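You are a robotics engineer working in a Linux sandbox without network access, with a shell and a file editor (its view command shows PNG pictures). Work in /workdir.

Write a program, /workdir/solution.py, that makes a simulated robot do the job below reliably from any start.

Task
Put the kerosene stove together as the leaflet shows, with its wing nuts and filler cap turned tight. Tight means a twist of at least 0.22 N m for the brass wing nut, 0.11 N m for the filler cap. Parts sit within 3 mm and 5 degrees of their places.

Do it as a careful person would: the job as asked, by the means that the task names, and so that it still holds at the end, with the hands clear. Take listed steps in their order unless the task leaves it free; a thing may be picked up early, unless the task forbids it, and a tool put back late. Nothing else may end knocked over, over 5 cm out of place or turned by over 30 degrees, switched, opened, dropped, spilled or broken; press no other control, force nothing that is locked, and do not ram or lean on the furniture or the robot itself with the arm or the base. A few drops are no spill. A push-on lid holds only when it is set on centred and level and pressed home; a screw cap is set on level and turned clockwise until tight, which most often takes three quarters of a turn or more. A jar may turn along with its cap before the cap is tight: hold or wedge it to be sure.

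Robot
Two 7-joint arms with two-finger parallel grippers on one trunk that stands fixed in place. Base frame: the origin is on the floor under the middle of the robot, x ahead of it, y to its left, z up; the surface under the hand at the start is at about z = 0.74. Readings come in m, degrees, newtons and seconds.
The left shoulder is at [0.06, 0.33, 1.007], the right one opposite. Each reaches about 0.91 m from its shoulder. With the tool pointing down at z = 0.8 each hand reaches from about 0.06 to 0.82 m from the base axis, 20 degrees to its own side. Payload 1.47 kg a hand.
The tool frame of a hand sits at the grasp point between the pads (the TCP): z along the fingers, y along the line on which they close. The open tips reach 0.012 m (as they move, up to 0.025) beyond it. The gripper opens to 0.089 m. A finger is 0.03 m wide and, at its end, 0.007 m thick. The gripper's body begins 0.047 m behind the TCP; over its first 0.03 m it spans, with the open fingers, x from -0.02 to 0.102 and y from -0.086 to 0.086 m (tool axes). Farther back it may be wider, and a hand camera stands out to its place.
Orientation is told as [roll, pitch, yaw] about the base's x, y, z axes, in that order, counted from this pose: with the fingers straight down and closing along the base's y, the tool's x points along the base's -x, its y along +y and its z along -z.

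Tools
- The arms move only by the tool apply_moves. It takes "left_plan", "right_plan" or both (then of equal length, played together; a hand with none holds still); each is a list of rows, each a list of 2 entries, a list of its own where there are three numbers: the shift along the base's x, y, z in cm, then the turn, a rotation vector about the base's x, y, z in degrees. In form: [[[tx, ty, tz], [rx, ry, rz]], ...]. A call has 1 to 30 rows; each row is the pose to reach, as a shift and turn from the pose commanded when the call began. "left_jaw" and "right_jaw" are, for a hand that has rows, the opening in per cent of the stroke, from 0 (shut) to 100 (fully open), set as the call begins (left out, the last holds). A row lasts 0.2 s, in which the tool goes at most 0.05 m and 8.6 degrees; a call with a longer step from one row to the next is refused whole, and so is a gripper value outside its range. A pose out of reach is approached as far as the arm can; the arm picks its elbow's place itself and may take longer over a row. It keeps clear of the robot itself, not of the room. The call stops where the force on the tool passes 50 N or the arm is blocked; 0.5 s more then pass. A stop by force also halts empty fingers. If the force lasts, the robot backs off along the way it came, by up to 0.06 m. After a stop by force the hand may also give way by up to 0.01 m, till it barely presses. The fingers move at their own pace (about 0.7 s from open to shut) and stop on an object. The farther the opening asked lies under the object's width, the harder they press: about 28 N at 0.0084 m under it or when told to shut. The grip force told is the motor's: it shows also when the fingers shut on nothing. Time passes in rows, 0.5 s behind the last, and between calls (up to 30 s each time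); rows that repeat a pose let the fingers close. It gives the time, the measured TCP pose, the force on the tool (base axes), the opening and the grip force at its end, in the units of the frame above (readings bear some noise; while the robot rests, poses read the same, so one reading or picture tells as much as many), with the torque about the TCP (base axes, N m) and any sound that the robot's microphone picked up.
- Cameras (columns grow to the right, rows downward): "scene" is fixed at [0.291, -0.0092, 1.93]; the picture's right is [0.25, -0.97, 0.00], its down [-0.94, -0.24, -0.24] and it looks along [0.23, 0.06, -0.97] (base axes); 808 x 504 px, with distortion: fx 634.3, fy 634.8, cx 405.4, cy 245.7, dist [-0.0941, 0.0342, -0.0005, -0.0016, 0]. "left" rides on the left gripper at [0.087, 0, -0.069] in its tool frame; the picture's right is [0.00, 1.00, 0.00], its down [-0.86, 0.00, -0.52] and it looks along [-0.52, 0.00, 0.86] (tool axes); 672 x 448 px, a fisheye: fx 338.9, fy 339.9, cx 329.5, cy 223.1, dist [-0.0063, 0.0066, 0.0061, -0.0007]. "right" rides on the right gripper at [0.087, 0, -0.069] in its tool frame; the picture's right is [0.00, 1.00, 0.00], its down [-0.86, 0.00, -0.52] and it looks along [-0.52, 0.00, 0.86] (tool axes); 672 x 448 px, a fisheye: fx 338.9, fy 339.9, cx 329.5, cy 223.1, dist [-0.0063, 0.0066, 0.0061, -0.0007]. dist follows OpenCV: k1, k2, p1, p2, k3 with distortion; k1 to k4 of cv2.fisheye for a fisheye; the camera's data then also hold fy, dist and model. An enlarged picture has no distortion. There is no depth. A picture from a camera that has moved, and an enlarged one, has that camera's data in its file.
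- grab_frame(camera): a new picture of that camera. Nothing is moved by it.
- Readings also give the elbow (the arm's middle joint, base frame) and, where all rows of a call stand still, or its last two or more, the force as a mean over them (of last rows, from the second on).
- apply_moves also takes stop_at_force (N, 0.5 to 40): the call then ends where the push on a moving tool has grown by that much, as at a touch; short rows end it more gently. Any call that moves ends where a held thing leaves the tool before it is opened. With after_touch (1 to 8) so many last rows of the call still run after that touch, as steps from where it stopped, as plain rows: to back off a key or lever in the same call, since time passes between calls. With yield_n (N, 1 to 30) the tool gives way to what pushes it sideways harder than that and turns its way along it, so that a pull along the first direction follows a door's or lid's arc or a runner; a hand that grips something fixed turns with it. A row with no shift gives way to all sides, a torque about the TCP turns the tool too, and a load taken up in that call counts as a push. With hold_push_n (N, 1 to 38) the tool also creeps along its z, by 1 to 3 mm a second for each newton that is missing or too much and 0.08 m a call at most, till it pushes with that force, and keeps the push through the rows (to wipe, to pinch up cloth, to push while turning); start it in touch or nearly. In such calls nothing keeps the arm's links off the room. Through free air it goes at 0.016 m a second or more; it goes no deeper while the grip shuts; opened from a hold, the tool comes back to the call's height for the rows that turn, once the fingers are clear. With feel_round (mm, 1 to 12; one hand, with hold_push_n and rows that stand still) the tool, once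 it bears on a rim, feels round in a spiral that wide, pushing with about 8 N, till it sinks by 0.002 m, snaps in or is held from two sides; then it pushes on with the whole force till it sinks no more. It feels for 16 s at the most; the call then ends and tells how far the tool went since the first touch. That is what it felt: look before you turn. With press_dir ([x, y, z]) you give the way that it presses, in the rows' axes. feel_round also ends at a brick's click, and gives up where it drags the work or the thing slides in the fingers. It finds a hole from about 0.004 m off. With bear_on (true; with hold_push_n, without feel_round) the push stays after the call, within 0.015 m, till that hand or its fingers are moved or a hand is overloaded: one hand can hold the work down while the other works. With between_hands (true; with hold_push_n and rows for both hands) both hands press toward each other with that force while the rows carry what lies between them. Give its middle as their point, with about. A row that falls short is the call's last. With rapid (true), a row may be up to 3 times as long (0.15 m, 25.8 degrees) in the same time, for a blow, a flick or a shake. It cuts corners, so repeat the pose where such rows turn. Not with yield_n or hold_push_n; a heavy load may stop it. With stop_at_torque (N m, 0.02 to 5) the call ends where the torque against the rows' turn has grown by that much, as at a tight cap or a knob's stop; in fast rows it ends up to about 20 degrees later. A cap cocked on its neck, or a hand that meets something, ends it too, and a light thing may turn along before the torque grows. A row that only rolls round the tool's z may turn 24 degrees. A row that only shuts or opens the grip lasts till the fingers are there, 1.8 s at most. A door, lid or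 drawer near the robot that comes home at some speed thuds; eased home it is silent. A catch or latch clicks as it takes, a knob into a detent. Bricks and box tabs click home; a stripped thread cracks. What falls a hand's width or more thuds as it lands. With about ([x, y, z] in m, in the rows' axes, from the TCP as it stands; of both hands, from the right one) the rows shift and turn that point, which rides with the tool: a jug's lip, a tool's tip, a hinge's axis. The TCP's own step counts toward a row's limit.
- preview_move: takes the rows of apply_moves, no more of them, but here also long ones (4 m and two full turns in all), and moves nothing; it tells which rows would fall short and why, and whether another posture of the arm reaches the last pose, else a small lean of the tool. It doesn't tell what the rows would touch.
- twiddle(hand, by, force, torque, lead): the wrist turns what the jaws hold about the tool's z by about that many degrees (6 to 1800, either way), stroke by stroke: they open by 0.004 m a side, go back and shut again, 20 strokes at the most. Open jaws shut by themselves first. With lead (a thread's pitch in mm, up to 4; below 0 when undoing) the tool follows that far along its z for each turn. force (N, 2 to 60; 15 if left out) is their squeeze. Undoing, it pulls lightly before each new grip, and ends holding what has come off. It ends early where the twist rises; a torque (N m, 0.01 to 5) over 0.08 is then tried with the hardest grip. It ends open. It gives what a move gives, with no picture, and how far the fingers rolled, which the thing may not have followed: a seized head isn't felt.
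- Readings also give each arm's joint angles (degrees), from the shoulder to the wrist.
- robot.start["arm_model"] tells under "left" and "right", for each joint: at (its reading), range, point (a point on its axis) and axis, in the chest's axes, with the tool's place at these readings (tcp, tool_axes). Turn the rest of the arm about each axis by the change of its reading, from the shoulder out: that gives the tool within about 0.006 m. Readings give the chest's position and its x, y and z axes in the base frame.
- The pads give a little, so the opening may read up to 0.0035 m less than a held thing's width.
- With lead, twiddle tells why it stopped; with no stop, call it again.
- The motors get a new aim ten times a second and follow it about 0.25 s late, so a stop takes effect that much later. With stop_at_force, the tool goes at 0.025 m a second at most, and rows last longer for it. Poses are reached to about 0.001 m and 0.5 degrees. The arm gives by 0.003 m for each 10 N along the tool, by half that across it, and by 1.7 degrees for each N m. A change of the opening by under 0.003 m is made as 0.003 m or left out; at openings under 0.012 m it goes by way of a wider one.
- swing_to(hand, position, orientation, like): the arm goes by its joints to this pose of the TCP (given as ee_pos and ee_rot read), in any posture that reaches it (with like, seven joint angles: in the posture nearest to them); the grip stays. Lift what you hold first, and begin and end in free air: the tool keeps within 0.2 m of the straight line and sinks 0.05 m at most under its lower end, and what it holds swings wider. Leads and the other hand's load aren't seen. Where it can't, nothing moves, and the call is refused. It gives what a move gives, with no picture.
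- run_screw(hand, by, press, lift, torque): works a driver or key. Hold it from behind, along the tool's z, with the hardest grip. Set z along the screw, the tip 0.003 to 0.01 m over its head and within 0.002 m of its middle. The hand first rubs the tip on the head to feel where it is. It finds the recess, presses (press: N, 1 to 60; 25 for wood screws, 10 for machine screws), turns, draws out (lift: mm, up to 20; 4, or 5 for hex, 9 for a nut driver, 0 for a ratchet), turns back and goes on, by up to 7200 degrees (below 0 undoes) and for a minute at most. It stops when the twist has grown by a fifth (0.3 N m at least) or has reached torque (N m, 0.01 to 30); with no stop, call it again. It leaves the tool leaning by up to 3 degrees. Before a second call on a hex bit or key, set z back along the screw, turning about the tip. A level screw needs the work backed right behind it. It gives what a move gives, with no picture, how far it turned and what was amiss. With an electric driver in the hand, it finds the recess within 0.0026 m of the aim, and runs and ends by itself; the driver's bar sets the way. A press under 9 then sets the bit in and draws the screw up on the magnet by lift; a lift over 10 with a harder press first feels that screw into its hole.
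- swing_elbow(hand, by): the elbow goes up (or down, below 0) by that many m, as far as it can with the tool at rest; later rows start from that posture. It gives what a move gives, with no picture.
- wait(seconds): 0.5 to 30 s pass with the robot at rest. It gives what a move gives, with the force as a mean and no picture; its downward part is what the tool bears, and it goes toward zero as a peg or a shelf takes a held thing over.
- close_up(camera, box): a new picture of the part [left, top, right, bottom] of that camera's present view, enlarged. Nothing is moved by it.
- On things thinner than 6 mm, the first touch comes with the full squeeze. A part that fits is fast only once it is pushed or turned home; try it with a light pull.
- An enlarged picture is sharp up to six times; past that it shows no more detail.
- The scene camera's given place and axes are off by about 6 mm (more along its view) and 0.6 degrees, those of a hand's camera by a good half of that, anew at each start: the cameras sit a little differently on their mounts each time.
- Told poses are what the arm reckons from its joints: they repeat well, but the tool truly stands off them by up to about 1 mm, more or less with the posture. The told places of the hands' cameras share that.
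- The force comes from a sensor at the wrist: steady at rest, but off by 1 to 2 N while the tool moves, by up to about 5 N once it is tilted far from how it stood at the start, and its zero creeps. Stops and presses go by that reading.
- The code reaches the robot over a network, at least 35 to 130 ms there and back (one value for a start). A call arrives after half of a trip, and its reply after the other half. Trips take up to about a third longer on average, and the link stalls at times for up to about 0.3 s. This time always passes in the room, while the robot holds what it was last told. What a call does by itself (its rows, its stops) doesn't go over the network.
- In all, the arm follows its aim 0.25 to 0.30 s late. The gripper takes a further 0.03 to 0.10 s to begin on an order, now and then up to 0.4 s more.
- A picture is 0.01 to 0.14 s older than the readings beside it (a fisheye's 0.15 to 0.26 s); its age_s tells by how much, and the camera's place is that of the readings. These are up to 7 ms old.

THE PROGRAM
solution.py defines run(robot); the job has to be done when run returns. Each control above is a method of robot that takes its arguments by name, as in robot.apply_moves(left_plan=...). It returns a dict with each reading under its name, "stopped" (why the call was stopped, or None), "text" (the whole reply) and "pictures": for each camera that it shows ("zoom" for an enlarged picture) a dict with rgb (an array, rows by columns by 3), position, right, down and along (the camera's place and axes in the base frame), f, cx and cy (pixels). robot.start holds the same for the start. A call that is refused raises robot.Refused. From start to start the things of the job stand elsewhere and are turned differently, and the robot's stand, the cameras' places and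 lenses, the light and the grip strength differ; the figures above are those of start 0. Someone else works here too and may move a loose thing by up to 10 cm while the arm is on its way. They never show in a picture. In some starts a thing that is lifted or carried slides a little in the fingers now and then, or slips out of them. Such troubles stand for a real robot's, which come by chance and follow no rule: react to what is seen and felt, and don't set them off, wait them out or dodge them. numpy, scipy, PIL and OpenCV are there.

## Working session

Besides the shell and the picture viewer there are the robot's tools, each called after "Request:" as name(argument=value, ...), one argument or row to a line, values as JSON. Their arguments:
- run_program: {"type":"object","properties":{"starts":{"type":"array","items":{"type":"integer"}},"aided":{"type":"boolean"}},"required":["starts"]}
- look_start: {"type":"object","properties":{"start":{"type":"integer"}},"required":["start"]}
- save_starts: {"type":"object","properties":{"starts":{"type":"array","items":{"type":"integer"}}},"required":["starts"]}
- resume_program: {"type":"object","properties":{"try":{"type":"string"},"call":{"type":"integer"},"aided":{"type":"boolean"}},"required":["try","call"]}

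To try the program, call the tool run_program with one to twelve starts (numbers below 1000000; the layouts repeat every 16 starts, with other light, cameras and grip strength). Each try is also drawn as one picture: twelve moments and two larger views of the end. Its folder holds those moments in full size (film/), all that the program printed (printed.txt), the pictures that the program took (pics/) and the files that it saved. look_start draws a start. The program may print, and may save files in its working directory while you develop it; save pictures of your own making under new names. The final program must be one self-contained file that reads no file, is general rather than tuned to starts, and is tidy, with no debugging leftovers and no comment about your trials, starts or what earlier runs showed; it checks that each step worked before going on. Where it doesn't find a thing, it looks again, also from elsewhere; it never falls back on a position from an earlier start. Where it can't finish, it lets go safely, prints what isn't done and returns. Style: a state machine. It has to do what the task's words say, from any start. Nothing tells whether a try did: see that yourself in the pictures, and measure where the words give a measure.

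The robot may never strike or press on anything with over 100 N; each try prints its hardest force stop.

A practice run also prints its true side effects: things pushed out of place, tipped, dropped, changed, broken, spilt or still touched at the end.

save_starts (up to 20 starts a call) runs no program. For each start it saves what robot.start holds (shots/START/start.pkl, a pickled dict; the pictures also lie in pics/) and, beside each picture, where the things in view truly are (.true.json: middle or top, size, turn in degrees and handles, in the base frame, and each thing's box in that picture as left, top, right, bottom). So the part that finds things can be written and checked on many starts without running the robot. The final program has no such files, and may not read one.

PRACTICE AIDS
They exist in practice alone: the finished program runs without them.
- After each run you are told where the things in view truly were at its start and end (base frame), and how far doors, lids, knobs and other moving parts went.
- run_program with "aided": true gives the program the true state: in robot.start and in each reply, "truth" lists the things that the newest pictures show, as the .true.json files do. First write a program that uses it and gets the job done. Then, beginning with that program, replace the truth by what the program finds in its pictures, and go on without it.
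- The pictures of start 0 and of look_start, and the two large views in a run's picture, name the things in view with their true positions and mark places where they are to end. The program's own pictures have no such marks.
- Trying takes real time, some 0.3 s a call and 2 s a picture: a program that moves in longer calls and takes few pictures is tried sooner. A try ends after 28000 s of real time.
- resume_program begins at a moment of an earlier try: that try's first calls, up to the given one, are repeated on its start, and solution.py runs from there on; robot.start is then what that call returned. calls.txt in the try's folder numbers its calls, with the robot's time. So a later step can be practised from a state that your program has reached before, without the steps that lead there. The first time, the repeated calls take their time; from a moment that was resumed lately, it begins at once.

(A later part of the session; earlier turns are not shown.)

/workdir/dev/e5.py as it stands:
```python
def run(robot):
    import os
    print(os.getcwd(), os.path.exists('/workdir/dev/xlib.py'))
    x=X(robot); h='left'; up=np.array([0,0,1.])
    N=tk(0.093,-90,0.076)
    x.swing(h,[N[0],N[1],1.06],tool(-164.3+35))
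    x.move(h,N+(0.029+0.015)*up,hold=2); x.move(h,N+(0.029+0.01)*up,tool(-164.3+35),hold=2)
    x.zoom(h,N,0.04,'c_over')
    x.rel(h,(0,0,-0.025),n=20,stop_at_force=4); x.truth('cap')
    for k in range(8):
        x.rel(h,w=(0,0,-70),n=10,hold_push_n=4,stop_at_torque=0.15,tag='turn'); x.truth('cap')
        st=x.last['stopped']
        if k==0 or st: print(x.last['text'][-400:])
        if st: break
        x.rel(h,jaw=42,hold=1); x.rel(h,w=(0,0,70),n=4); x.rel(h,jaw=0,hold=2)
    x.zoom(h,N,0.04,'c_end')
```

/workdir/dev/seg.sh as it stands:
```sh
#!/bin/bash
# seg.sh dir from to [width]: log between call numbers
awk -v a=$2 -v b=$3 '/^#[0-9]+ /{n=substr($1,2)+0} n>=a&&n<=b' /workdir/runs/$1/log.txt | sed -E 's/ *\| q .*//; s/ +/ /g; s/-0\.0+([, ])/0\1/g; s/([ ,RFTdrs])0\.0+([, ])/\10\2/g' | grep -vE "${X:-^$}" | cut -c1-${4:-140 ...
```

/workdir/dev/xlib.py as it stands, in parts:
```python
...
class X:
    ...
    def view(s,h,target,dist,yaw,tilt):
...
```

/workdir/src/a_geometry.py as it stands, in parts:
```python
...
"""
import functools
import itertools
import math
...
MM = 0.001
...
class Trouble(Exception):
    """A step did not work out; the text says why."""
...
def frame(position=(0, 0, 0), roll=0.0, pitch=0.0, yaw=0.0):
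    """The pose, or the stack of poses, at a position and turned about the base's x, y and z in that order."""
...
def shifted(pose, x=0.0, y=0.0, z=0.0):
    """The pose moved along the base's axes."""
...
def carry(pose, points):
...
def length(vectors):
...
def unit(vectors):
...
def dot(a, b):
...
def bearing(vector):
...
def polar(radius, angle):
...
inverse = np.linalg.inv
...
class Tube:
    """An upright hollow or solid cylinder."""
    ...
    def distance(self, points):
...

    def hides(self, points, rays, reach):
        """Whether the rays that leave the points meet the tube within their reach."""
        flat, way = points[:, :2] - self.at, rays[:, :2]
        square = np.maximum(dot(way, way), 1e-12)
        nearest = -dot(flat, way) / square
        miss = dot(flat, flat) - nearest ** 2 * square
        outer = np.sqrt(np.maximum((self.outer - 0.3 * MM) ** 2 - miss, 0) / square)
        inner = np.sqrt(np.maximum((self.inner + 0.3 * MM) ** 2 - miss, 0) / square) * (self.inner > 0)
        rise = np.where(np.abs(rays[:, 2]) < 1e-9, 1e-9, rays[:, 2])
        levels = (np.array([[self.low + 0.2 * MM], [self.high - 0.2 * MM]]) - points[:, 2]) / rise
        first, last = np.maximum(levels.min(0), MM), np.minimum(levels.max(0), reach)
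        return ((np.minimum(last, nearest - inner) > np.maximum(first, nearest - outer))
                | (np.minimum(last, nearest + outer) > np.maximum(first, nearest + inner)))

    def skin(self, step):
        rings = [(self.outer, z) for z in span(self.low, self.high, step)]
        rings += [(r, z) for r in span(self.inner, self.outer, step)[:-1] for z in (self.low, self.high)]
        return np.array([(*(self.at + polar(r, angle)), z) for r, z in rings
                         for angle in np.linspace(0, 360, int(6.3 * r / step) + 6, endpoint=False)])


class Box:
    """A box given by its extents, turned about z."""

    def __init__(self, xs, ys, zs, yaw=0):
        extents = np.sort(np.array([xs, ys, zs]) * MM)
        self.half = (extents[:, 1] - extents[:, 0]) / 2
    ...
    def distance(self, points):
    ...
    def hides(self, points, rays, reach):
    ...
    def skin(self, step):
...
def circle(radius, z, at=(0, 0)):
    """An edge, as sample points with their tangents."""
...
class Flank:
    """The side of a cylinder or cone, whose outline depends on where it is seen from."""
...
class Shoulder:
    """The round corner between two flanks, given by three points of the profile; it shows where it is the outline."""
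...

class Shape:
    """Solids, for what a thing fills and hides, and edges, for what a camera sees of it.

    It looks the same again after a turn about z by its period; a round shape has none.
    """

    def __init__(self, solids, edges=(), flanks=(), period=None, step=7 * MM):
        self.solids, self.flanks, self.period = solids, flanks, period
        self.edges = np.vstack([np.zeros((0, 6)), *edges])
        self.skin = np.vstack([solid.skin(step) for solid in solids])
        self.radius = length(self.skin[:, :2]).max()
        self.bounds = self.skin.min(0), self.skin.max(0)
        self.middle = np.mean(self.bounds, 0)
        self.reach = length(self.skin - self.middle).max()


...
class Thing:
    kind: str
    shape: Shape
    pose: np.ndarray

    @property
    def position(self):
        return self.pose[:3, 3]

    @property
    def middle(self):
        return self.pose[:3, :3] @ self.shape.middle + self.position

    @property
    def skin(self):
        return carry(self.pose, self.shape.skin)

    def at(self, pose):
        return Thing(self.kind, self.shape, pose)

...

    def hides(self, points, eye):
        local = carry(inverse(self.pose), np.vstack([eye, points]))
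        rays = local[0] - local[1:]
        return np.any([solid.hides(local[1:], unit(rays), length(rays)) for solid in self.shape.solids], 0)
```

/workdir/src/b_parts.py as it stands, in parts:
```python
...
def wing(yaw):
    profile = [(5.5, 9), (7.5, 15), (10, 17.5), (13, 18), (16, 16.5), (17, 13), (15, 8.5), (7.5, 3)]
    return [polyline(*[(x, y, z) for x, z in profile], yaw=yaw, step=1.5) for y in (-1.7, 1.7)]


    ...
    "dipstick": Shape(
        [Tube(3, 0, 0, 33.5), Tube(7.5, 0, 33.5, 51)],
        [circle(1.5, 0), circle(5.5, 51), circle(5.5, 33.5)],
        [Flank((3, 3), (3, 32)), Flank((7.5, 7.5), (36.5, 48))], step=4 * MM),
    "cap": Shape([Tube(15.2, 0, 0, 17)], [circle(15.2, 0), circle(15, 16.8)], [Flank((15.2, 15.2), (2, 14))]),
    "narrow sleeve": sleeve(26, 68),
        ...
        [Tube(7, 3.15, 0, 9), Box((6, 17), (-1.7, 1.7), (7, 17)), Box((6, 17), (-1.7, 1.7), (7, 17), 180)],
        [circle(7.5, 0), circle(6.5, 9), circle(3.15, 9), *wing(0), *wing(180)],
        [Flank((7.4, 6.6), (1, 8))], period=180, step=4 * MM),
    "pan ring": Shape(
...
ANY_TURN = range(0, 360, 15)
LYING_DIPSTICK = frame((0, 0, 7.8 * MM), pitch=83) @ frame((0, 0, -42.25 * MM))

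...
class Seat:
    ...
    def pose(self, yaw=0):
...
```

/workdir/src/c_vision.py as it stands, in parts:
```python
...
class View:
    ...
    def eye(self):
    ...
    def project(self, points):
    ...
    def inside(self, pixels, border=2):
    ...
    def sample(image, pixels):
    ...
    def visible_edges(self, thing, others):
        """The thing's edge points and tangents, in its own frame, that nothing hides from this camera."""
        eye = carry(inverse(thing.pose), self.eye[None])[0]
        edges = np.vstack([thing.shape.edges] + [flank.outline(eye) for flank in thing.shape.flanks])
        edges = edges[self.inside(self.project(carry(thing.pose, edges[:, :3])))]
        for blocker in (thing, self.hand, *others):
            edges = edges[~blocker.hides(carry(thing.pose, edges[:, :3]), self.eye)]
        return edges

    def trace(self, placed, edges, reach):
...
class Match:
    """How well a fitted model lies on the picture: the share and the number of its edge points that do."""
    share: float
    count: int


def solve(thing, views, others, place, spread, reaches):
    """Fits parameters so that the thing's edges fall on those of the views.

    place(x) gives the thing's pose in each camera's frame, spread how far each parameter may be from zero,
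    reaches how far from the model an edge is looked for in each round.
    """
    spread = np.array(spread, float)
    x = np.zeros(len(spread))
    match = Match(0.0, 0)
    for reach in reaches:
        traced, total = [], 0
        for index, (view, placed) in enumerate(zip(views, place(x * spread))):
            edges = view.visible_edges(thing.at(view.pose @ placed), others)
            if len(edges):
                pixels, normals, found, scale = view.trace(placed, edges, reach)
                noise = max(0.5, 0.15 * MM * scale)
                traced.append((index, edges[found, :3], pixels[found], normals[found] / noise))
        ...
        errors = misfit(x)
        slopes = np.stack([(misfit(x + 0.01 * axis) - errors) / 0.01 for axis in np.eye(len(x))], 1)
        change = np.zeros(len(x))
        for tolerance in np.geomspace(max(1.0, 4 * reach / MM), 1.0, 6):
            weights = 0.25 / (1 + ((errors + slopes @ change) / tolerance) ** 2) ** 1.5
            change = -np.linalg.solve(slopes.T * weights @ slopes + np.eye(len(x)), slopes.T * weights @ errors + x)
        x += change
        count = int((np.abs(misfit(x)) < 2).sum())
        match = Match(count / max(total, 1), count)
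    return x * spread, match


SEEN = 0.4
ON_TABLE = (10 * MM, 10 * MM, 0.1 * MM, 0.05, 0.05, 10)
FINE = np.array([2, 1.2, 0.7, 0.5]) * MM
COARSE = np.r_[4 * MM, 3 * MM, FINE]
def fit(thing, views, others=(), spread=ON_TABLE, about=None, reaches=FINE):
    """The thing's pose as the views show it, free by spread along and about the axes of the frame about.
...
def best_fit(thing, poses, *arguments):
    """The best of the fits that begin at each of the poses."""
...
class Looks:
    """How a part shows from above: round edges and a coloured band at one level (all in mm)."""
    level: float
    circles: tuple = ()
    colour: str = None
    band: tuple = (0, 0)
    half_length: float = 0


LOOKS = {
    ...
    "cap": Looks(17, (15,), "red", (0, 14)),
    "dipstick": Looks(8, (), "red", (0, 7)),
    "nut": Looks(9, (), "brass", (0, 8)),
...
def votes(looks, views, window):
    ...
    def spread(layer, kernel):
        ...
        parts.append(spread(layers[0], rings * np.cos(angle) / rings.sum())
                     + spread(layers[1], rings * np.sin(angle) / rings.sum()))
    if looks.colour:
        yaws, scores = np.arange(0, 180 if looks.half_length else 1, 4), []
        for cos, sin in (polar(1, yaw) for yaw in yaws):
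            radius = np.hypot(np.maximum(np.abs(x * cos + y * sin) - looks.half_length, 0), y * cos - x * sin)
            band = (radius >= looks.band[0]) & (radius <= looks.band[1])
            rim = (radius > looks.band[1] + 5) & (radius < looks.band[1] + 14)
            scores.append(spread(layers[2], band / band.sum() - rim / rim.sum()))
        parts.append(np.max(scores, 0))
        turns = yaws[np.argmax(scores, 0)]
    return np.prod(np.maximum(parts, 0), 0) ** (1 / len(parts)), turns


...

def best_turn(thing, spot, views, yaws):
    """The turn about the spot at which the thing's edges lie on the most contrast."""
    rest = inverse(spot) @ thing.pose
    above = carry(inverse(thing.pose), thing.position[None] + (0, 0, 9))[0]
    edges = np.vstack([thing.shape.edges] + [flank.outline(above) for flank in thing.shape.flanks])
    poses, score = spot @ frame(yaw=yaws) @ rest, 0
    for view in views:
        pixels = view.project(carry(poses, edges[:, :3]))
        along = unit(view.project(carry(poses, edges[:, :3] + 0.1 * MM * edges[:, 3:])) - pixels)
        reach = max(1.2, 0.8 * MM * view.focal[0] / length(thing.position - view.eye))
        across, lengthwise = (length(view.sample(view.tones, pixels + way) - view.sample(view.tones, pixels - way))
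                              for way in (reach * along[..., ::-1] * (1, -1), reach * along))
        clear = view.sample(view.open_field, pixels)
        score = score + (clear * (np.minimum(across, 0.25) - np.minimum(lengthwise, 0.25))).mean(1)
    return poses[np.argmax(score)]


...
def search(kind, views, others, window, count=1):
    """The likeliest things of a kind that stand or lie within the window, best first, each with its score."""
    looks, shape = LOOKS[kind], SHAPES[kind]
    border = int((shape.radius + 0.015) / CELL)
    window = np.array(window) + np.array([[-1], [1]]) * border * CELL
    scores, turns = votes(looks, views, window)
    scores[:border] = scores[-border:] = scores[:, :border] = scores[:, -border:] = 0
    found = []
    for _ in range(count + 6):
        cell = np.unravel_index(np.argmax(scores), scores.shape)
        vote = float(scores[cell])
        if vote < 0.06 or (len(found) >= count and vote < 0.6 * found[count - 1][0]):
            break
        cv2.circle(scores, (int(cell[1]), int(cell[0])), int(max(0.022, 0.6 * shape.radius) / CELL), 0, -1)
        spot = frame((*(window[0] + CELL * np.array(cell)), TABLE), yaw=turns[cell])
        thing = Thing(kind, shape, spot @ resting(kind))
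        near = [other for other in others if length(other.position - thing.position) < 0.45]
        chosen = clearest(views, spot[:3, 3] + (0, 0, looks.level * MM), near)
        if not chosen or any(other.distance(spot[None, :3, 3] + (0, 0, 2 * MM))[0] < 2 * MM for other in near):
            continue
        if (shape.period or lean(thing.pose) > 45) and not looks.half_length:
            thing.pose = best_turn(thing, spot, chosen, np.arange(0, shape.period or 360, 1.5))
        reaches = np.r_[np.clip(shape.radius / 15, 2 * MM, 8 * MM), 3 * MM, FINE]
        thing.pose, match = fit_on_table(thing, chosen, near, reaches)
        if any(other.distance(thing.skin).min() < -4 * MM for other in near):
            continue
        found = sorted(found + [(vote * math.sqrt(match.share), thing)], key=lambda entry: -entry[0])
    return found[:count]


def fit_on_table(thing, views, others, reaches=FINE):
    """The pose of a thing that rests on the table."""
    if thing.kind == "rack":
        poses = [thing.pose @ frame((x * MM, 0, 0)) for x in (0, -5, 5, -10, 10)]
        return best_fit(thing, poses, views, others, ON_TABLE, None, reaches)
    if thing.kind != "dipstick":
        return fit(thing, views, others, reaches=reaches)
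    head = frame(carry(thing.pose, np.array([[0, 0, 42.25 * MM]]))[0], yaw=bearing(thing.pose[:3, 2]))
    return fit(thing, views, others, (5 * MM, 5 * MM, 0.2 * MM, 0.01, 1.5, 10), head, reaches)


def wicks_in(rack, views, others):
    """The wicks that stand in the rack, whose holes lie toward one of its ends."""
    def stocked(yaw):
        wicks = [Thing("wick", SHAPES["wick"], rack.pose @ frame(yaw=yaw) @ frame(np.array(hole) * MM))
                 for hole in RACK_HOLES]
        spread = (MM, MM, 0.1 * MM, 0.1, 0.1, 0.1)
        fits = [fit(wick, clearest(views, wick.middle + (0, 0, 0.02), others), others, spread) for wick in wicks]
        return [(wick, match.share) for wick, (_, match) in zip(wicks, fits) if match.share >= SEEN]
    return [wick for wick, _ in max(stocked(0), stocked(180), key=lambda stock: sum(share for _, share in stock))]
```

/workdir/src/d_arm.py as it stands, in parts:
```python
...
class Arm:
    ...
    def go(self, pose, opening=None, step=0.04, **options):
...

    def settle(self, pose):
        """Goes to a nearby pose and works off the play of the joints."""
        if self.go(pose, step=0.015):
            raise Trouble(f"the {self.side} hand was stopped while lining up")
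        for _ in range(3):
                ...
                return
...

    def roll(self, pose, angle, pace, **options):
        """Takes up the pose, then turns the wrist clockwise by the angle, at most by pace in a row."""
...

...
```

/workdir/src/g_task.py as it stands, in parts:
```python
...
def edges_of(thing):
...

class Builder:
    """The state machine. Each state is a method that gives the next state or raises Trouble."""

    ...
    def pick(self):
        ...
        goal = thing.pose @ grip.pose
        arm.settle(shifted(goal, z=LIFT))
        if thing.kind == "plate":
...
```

```bash
cd /workdir; X='^==|^ fit' dev/seg.sh 028_start0 603 615 150 | sed -E 's/ P[0-9.,-]+,([0-9.]+) R[^,]+,[^,]+,/ z\1 /'; echo ...; X='^==|^ fit' dev/seg.sh 028_start0 692 716 150 | sed -E 's/ P[0-9.,-]+,([0-9.]+) R[^,]+,[^,]+,/ z\1 /'; echo; X='^==|^ fit' dev/seg.sh 028_start0 226 270 150 | sed -E 's/ P[0-9.,-]+,([0-9.]+) R[^,]+,[^,]+,/ z\1 /' | tail -22
```

```text
#603 t1045 l20 torque=0.1 z968.6 59.4 F2.2,0.7,-0.9 T-0.04,-0.07,0.03 w9.0/2
#604 t1046 l1 jaw=44.9 z968.5 59.4 F-0.1,0.4,-0.5 T-0.04,-0.02,-0.02 w39.7/0
#605 t1049 l11 z970.8 -111.6 F0.1,0.6,-0.5 T-0.07,0.02,0 w39.7/0
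#606 t1050 l1 jaw=8.99 z970.8 -111.7 F0.1,0.7,-0.3 T-0.08,0.01,-0.01 w7.7/0
#607 t1052 l2 force=3 z967.0 -111.7 F-0.2,0.6,0 T-0.07,-0.01,0 w7.7/0 the force on the tool chan
#608 t1055 l20 torque=0.1 z967.4 109.7 F0.5,0.9,-0.7 T-0.10,-0.01,0 w5.8/2 the torque grew by the amo
#609 t1057 l3 z967.6 106.5 F-0.2,0.9,-0.1 T-0.11,-0.03,0 w8.0/0
#610 t1058 l3 z967.6 103.5 F0.1,0.6,-0.4 T-0.10,0.02,0 w8.3/0
#611 t1060 l3 z967.6 101.1 F-0.3,0.5,-0.8 T-0.07,0,0.48 w9.0/17
#612 t1061 l1 jaw=44.9 z967.6 100.6 F-0.3,0.7,-0.6 T-0.08,-0.04,0 w39.7/0
#613 t1062 l3 z1008.1 100.6 F0,0.8,-0.4 T-0.10,0,-0.01 w39.7/0
>> Done: nut.
 errand nut left seat 1.6 -0,-10,105 -> -0,-10,76 cpu 0
#614 t1066 l11 jaw=29.2 z864.0 105.2 F-0.1,0.5,-0.4 T-0.05,-0.02,0 w25.6/0
...
#692 t1203 l11 z970.6 -114.2 F-0.6,0.3,-0.6 T-0.03,-0.09,0 w40.0/0
#693 t1204 l1 jaw=8.99 z970.6 -114.3 F-0.6,0.4,-0.6 T-0.04,-0.09,0 w8.0/0
#694 t1205 l2 force=3 z967.8 -114.3 F-0.7,0.5,-0.1 T-0.03,-0.08,0 w8.0/0 the force on the tool chan
#695 t1210 l20 torque=0.1 z968.4 56.0 F-0.7,0.3,-0.3 T-0.04,-0.09,0.04 w8.3/1
#696 t1211 l1 jaw=44.9 z968.4 56.0 F-0.5,0.5,-0.5 T-0.05,-0.09,0.01 w40.3/0
#697 t1214 l11 z970.5 -114.9 F-0.7,0.3,-0.5 T-0.02,-0.12,0 w40.3/0
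#698 t1215 l1 jaw=8.99 z970.5 -115.0 F-0.7,0.4,-0.5 T-0.03,-0.12,-0.01 w9.0/0
#699 t1216 l2 force=3 z967.2 -115.0 F-0.5,0.3,0.1 T-0.01,-0.08,0 w9.0/0 the force on the tool chan
#700 t1221 l20 torque=0.1 z967.4 58.5 F-0.4,0.3,-0.6 T-0.03,-0.07,0.01 w16.6/1 the torque grew by the amo
#701 t1222 l3 z967.5 55.6 F-2.9,0.4,-0.2 T-0.03,-0.02,0.08 w7.7/2
#702 t1223 l1 jaw=44.9 z967.9 55.1 F-0.6,0.4,-0.8 T-0.04,-0.09,0 w39.0/0
#703 t1226 l11 z970.0 -115.5 F-0.6,0.4,-0.6 T-0.04,-0.10,0 w39.0/0
#704 t1227 l1 jaw=8.99 z970.0 -115.6 F-0.7,0.4,-0.6 T-0.03,-0.12,0 w9.0/0
#705 t1228 l2 force=3 z966.6 -115.6 F-0.4,0.4,0 T-0.04,-0.07,0 w9.0/0 the force on the tool chan
#706 t1232 l20 torque=0.1 z967.6 130.1 F-10.3,0.8,2.7 T-0.08,0.13,-0.11 w9.0/5 the torque grew by the amo
#707 t1233 l3 z967.2 126.1 F-2.8,-0.1,0.1 T-0.06,-0.05,-0.04 w8.3/1 the held thing left the to
#708 t1234 l3 z967.3 123.5 F-0.2,0.5,-0.7 T-0.05,-0.04,0 w8.0/0
#709 t1236 l3 z967.3 120.3 F-0.6,0.3,-0.3 T-0.02,-0.09,-0.01 w8.0/0
#710 t1237 l3 z967.3 117.4 F-0.7,0.6,-0.5 T-0.07,-0.11,0 w8.0/0
#711 t1238 l3 z967.3 114.2 F-0.3,0.7,-0.7 T-0.08,-0.05,0 w8.0/0
#712 t1241 l8 torque=0.1 z967.4 54.8 F-0.6,0.5,-0.8 T-0.04,-0.10,0 w8.0/0
#713 t1242 l1 jaw=44.9 z965.9 54.8 F-3.5,2.6,-1.4 T-0.03,-0.03,-0.05 w40.3/0
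#714 t1244 l11 z972.8 -117.2 F-0.3,-13.4,1.0 T-0.38,-0.13,-0.35 w41.3/3
>> Setback: the hand was stopped while turning back over the nut.
#715 t1246 l1 jaw=57.6 z973.3 -117.1 F-0.5,0.4,-0.5 T-0.03,-0.09,0.01 w51.2/0
#716 t1248 l4 z1029.2 -116.1 F-0.4,0.1,-0.8 T0.01,-0.06,0 w51.2/0

#249 t410 r9 torque=0.1 z832.4 159.3 F-0.1,-0.1,-0.1 T-0.01,-0.03,-0.01 w30.7/28
#250 t411 r1 jaw=47.2 z832.4 159.3 F0,0.2,-0.1 T-0.02,0.01,0.01 w41.9/0
#251 t413 r6 z832.7 -125.8 F0,0.2,-0.1 T-0.01,0.01,0 w41.9/0
#252 t414 r1 jaw=0 z832.8 -125.9 F0.4,0.1,-0.1 T-0.04,-0.01,-0.01 w30.7/28
#253 t416 r9 torque=0.1 z832.5 159.2 F0.2,0.1,0.2 T-0.02,-0.03,-0.02 w30.7/28
#254 t417 r1 jaw=47.2 z832.5 159.2 F-0.1,0.2,0.1 T-0.01,-0.02,0 w41.9/0
#255 t419 r6 z832.3 -125.8 F-0.2,0.2,-0.4 T-0.01,-0.04,0.01 w41.9/0
#256 t420 r1 jaw=0 z832.1 -125.8 F-0.2,0.4,-0.2 T-0.01,0.01,0 w30.7/28
#257 t423 r9 torque=0.1 z831.8 159.2 F-0.1,0.3,-0.1 T-0.04,-0.01,-0.02 w30.7/28
#258 t424 r1 jaw=47.2 z831.8 159.3 F0,0.2,-0.1 T-0.02,-0.01,0.01 w41.9/0
#259 t426 r6 z832.0 -125.8 F0,0.1,-0.3 T0.01,-0.01,0 w41.9/0
#260 t427 r1 jaw=0 z832.0 -125.8 F-0.3,0.2,-0.1 T-0.01,-0.03,0.01 w30.7/28
#261 t430 r9 torque=0.1 z831.7 159.2 F0.1,0.2,0.1 T-0.03,-0.01,-0.02 w30.7/28
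#262 t431 r1 jaw=47.2 z831.6 159.2 F0.1,0.2,0 T-0.01,0,0.00 w41.9/0
#263 t433 r6 z831.6 -125.8 F-0.1,0.1,-0.3 T-0.01,-0.01,0 w41.9/0
#264 t434 r1 jaw=0 z831.7 -125.9 F-0.2,0.3,0 T0.01,0.03,0.01 w30.7/28
#265 t436 r9 torque=0.1 z831.5 -157.0 F-0.1,0.7,0.8 T-0.04,-0.03,-0.14 w30.7/28 the torque grew by the amo
#266 t437 r3 z831.5 -159.2 F-0.2,-0.3,2.3 T-0.03,0,0.16 w30.7/28
#267 t439 r3 z831.5 -162.2 F-0.2,-0.1,2.4 T-0.03,0,0.18 w30.7/28
#268 t440 r3 z831.5 -165.2 F-0.3,-0.1,2.5 T-0.02,-0.01,0.21 w30.7/28
#269 t441 r3 z831.5 -168.2 F-0.2,0,2.2 T0.01,0.02,0.20 w30.7/27
#270 t442 r3 z831.4 -171.1 F-0.2,-1.5,2.6 T-0.04,0,0.35 w30.7/27
```

```bash
cd /workdir; mkdir -p bak; cp -r src bak/src_ctx5; python - <<'EOF'
import re
def sub(path, old, new, count=1):
    s=open(path).read()
    assert s.count(old)>=1, (path, old[:60])
    assert count!=1 or s.count(old)==1, ('multi', path, old[:60])
    open(path,'w').write(s.replace(old,new))
g='src/a_geometry.py'
sub(g,'import functools\n','import copy\nimport functools\n')
sub(g,'''class Shape:
    """Solids, for''','''def lathe(*profile):
    """The flanks and shoulders of a round part, from its profile as pairs of radius and height."""
    flanks = [Flank((a[0], b[0]), (a[1] + 1, b[1] - 1)) for a, b in zip(profile, profile[1:]) if b[1] - a[1] > 5]
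    return flanks + [Shoulder(*corner) for corner in zip(profile, profile[1:], profile[2:])]


class Shape:
    """Solids, for''')
sub(g,'''    def hides(self, points, eye):
        local = carry(inverse(self.pose), np.vstack([eye, points]))
        rays = local[0] - local[1:]
        return np.any([solid.hides(local[1:], unit(rays), length(rays)) for solid in self.shape.solids], 0)
''','''    def hides(self, points, rays, reach):
        inward = inverse(self.pose)
        points, rays = carry(inward, points), rays @ inward[:3, :3].T
        return np.any([solid.hides(points, rays, reach) for solid in self.shape.solids], 0)

    def joined(self, parts):
        """The thing with the parts on it, as one thing to look at."""
        parts = [part.at(inverse(self.pose) @ part.pose) for part in parts]
        shape = copy.copy(self.shape)
        shape.solids = shape.solids + parts
        shape.edges = np.vstack([shape.edges] + [
            np.hstack([part.edges, part.shape.edges[:, 3:] @ part.pose[:3, :3].T]) for part in parts])
        return Thing(self.kind, shape, self.pose)


def hidden(points, eyes, blockers):
    """Whether one of the blockers stands between each point and its eye."""
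    points, eyes = np.broadcast_arrays(points, eyes)
    rays, reach, blocked = unit(eyes - points), length(eyes - points), np.zeros(len(points), bool)
    for blocker in blockers:
        along = np.clip(dot(blocker.middle - points, rays), 0, reach)
        near = ~blocked & (length(points + along[:, None] * rays - blocker.middle) < 1.6 * blocker.shape.reach)
        if near.any():
            blocked[near] = blocker.hides(points[near], rays[near], reach[near])
    return blocked
''')
sub(g,'''    def at(self, pose):
        return Thing''','''    @property
    def edges(self):
        return carry(self.pose, self.shape.edges[:, :3])

    def at(self, pose):
        return Thing''')
b='src/b_parts.py'
sub(b,'''        [Tube(3, 0, 0, 33.5), Tube(7.5, 0, 33.5, 51)],
        [circle(1.5, 0), circle(5.5, 51), circle(5.5, 33.5)],
        [Flank((3, 3), (3, 32)), Flank((7.5, 7.5), (36.5, 48))], step=4 * MM),
    "cap": Shape([Tube(15.2, 0, 0, 17)], [circle(15.2, 0), circle(15, 16.8)], [Flank((15.2, 15.2), (2, 14))]),''',
'''        [Tube(3, 0, 2.7, 33.5), Tube(1.5, 0, 0, 2.7), Tube(7.4, 0, 36.5, 48.2), Tube(5, 0, 33.5, 51)], [circle(5, 51)],
        lathe((0, 0), (1.5, 0), (3, 2.7), (3, 33.5)) + lathe((0, 33.5), (5.5, 33.5), (7.5, 36.5), (7.5, 48.2), (5, 51)),
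        step=4 * MM),
    "cap": Shape([Tube(15.4, 0, 0, 16.5), Tube(14.7, 0, 0, 17)], [circle(15.45, 0), circle(14.75, 17)],
                 lathe((15.45, 0), (15.45, 16.3), (14.75, 17))),''')
sub(b,'profile = [(5.5, 9), (7.5, 15)','profile = [(6.5, 9.3), (7.5, 15)')
sub(b,'''        [circle(7.5, 0), circle(6.5, 9), circle(3.15, 9), *wing(0), *wing(180)],
        [Flank((7.4, 6.6), (1, 8))], period=180''','''        [circle(7.5, 0), circle(6.8, 9.3), circle(3.35, 9.3), *wing(0), *wing(180)],
        lathe((7.5, 0), (6.8, 9.3)), period=180''')
sub(b,'LYING_DIPSTICK = frame((0, 0, 7.8 * MM), pitch=83)','LYING_DIPSTICK = frame((0, 0, 7.8 * MM), pitch=83.5)')
EOF
grep -n "hides\|edges_of" src/*.py
```

```text
src/a_geometry.py:121:    def hides(self, points, rays, reach):
src/a_geometry.py:157:    def hides(self, points, rays, reach):
src/a_geometry.py:227:    """Solids, for what a thing fills and hides, and edges, for what a camera sees of it.
src/a_geometry.py:282:    def hides(self, points, rays, reach):
src/a_geometry.py:285:        return np.any([solid.hides(points, rays, reach) for solid in self.shape.solids], 0)
src/a_geometry.py:305:            blocked[near] = blocker.hides(points[near], rays[near], reach[near])
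src/c_vision.py:54:        """The thing's edge points and tangents, in its own frame, that nothing hides from this camera."""
src/c_vision.py:59:            edges = edges[~blocker.hides(carry(thing.pose, edges[:, :3]), self.eye)]
src/c_vision.py:305:        hidden = any(thing.hides(point[None], view.eye)[0] for thing in others)
src/g_task.py:35:def edges_of(thing):
src/g_task.py:109:                close.append(arm.look(edges_of(tank)))
src/g_task.py:134:            views.append(arm.look(np.vstack([edges_of(rack), edges_of(rack) + (0, 0, 0.04)])))
src/g_task.py:223:        pose, match = fit_on_table(thing, [arm.look(edges_of(thing))], self.bench.others(thing), COARSE)
src/g_task.py:268:        pose, match = fit_on_table(thing, [arm.look(edges_of(thing))], self.bench.others(thing), COARSE)
src/g_task.py:293:        mouth = edges_of(thing.at(shifted(self.target, z=seat.entry * MM)))
src/g_task.py:294:        view = arm.look(np.vstack([edges_of(thing), mouth]))
src/g_task.py:348:        pose, match = fit(thing, [arm.look(edges_of(thing))], self.bench.others(thing), spread, reaches=COARSE)
src/g_task.py:379:        self.look_at_tank(arm.look(edges_of(thing) + np.resize([[0.02], [-0.02]], (len(thing.shape.edges), 1))))
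```

```bash
cd /workdir; cat > dev/ed.py <<'EOF'
def sub(path, old, new, count=1):
    path='/workdir/'+path
    s=open(path).read()
    assert s.count(old)>=1, (path, old[:70])
    assert count!=1 or s.count(old)==1, ('multi', path, old[:70])
    open(path,'w').write(s.replace(old,new))
def between(path, start, end, new):
    path='/workdir/'+path
    s=open(path).read()
    assert s.count(start)==1, ('start', s.count(start), start)
    i=s.index(start); j=s.index(end,i+1) if end else len(s)
    open(path,'w').write(s[:i]+new+s[j:])
G,P,V,A,B,L,T=('src/'+n+'.py' for n in 'a_geometry b_parts c_vision d_arm e_bench f_planner g_task'.split())
EOF
PYTHONPATH=dev python - <<'EOF'
from ed import *
sub(G,'< 1.6 * blocker.shape.reach','< 1.2 * blocker.shape.reach')
sub(V,'''        edges = edges[self.inside(self.project(carry(thing.pose, edges[:, :3])))]
        for blocker in (thing, self.hand, *others):
            edges = edges[~blocker.hides(carry(thing.pose, edges[:, :3]), self.eye)]
        return edges
''','''        points = carry(thing.pose, edges[:, :3])
        return edges[self.inside(self.project(points)) & ~hidden(points, self.eye, (thing, self.hand, *others))]
''')
sub(V,'''    share: float
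    count: int
''','''    share: float
    count: int
    shown: int
''')
sub(V,'''"""How well a fitted model lies on the picture: the share and the number of its edge points that do."""''','''"""How well a fitted model lies on the picture: the share and number of its edge points that do, of those shown."""''')
sub(V,'match = Match(0.0, 0)','match = Match(0.0, 0, 0)')
sub(V,'Match(count / max(total, 1), count)','Match(count / max(total, 1), count, total)')
sub(V,'SEEN = 0.4\n','SEEN, CLEAR = 0.4, 0.7\n')
sub(V,'''            scores.append(spread(layers[2], band / band.sum() - rim / rim.sum()))''','''            scores.append(spread(layers[2], band / band.sum() - looks.apart * rim / rim.sum()))''')
sub(V,'''    """How a part shows from above: round edges and a coloured band at one level (all in mm)."""''','''    """How a part shows from above: round edges and a coloured band at one level (all in mm).

    The same colour just beyond the band counts against it, by the factor apart.
    """''')
sub(V,'''    half_length: float = 0
''','''    half_length: float = 0
    apart: float = 1
''')
sub(V,'''"dipstick": Looks(8, (), "red", (0, 7)),''','''"dipstick": Looks(8, (), "red", (0, 7), apart=2.5),''')
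sub(V,'''def best_turn(thing, spot, views, yaws):
    """The turn about the spot at which the thing's edges lie on the most contrast."""''','''def best_turn(thing, spot, views, others, yaws):
    """The turn about the spot at which the thing's edges lie on the most contrast, and it lies in no other thing."""''')
sub(V,'''    poses, score = spot @ frame(yaw=yaws) @ rest, 0
''','''    poses = spot @ frame(yaw=yaws) @ rest
    skins = carry(poses, thing.shape.skin[::len(thing.shape.skin) // 50])
    score = -sum(1.0 * (other.distance(skins, 0.0).min(1) < -3 * MM) for other in others)
''')
sub(V,'''        hidden = any(thing.hides(point[None], view.eye)[0] for thing in others)
        shown = view.inside(pixel, 15)[0] and view.sample(view.open_field, pixel[None])[0, 0] > 0.5 and not hidden
''','''        shown = (view.inside(pixel, 15)[0] and view.sample(view.open_field, pixel[None])[0, 0] > 0.5
                 and not hidden(point[None], view.eye, others)[0])
''')
sub(V,'best_turn(thing, spot, chosen, np.arange','best_turn(thing, spot, chosen, near, np.arange')
between(V,'def fit_on_table','def wicks_in','''def fit_on_table(thing, views, others, reaches=FINE):
    """The pose of a thing that rests on the table."""
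    if thing.kind == "rack":
        poses = [thing.pose @ frame((x * MM, 0, 0)) for x in (0, -5, 5, -10, 10)]
        return best_fit(thing, poses, views, others, ON_TABLE, None, reaches)
    if thing.kind != "dipstick":
        return fit(thing, views, others, reaches=reaches)
    head = frame(carry(thing.pose, np.array([[0, 0, 42.25 * MM]]))[0], yaw=bearing(thing.pose[:3, 2]))
    return fit(thing, views, others, (5 * MM, 5 * MM, 0.2 * MM, 0.01, 1.5, 10), head, reaches)


def find_near(thing, views, others):
    """The pose of a thing that rests on the table within some millimetres of where it is thought to be."""
    fits = [fit_on_table(thing, views, others, COARSE)]
    about = frame(thing.middle)
    for heading, yaw in itertools.product(range(0, 360, 90), (-8, 8)):
        if fits[-1][1].share < CLEAR:
            start = about @ frame((*polar(4 * MM, heading + 5 * yaw), 0), yaw=yaw) @ inverse(about) @ thing.pose
            fits.append(fit_on_table(thing.at(start), views, others, COARSE))
    return max(fits, key=lambda fitted: fitted[1].share)


''')
# arm
between(A,'    def settle(self, pose):','    def roll(','''    def line_up(self, pose):
        if self.go(pose, step=0.015):
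            raise Trouble(f"the {self.side} hand was stopped while lining up")

''')
sub(T,'arm.settle(','arm.line_up(',0)
between(T,'def edges_of','class Builder','')
import re
s=open('/workdir/'+T).read()
s=s.replace('edges_of(thing.at(shifted(self.target, z=seat.entry * MM)))','thing.at(shifted(self.target, z=seat.entry * MM)).edges')
s=re.sub(r'edges_of\((\w+)\)',r'\1.edges',s)
open('/workdir/'+T,'w').write(s)
EOF
grep -n "edges" src/g_task.py
```

```text
105:                close.append(arm.look(tank.edges))
130:            views.append(arm.look(np.vstack([rack.edges, rack.edges + (0, 0, 0.04)])))
219:        pose, match = fit_on_table(thing, [arm.look(thing.edges)], self.bench.others(thing), COARSE)
264:        pose, match = fit_on_table(thing, [arm.look(thing.edges)], self.bench.others(thing), COARSE)
289:        mouth = thing.at(shifted(self.target, z=seat.entry * MM)).edges
290:        view = arm.look(np.vstack([thing.edges, mouth]))
344:        pose, match = fit(thing, [arm.look(thing.edges)], self.bench.others(thing), spread, reaches=COARSE)
375:        self.look_at_tank(arm.look(thing.edges + np.resize([[0.02], [-0.02]], (len(thing.shape.edges), 1))))
```

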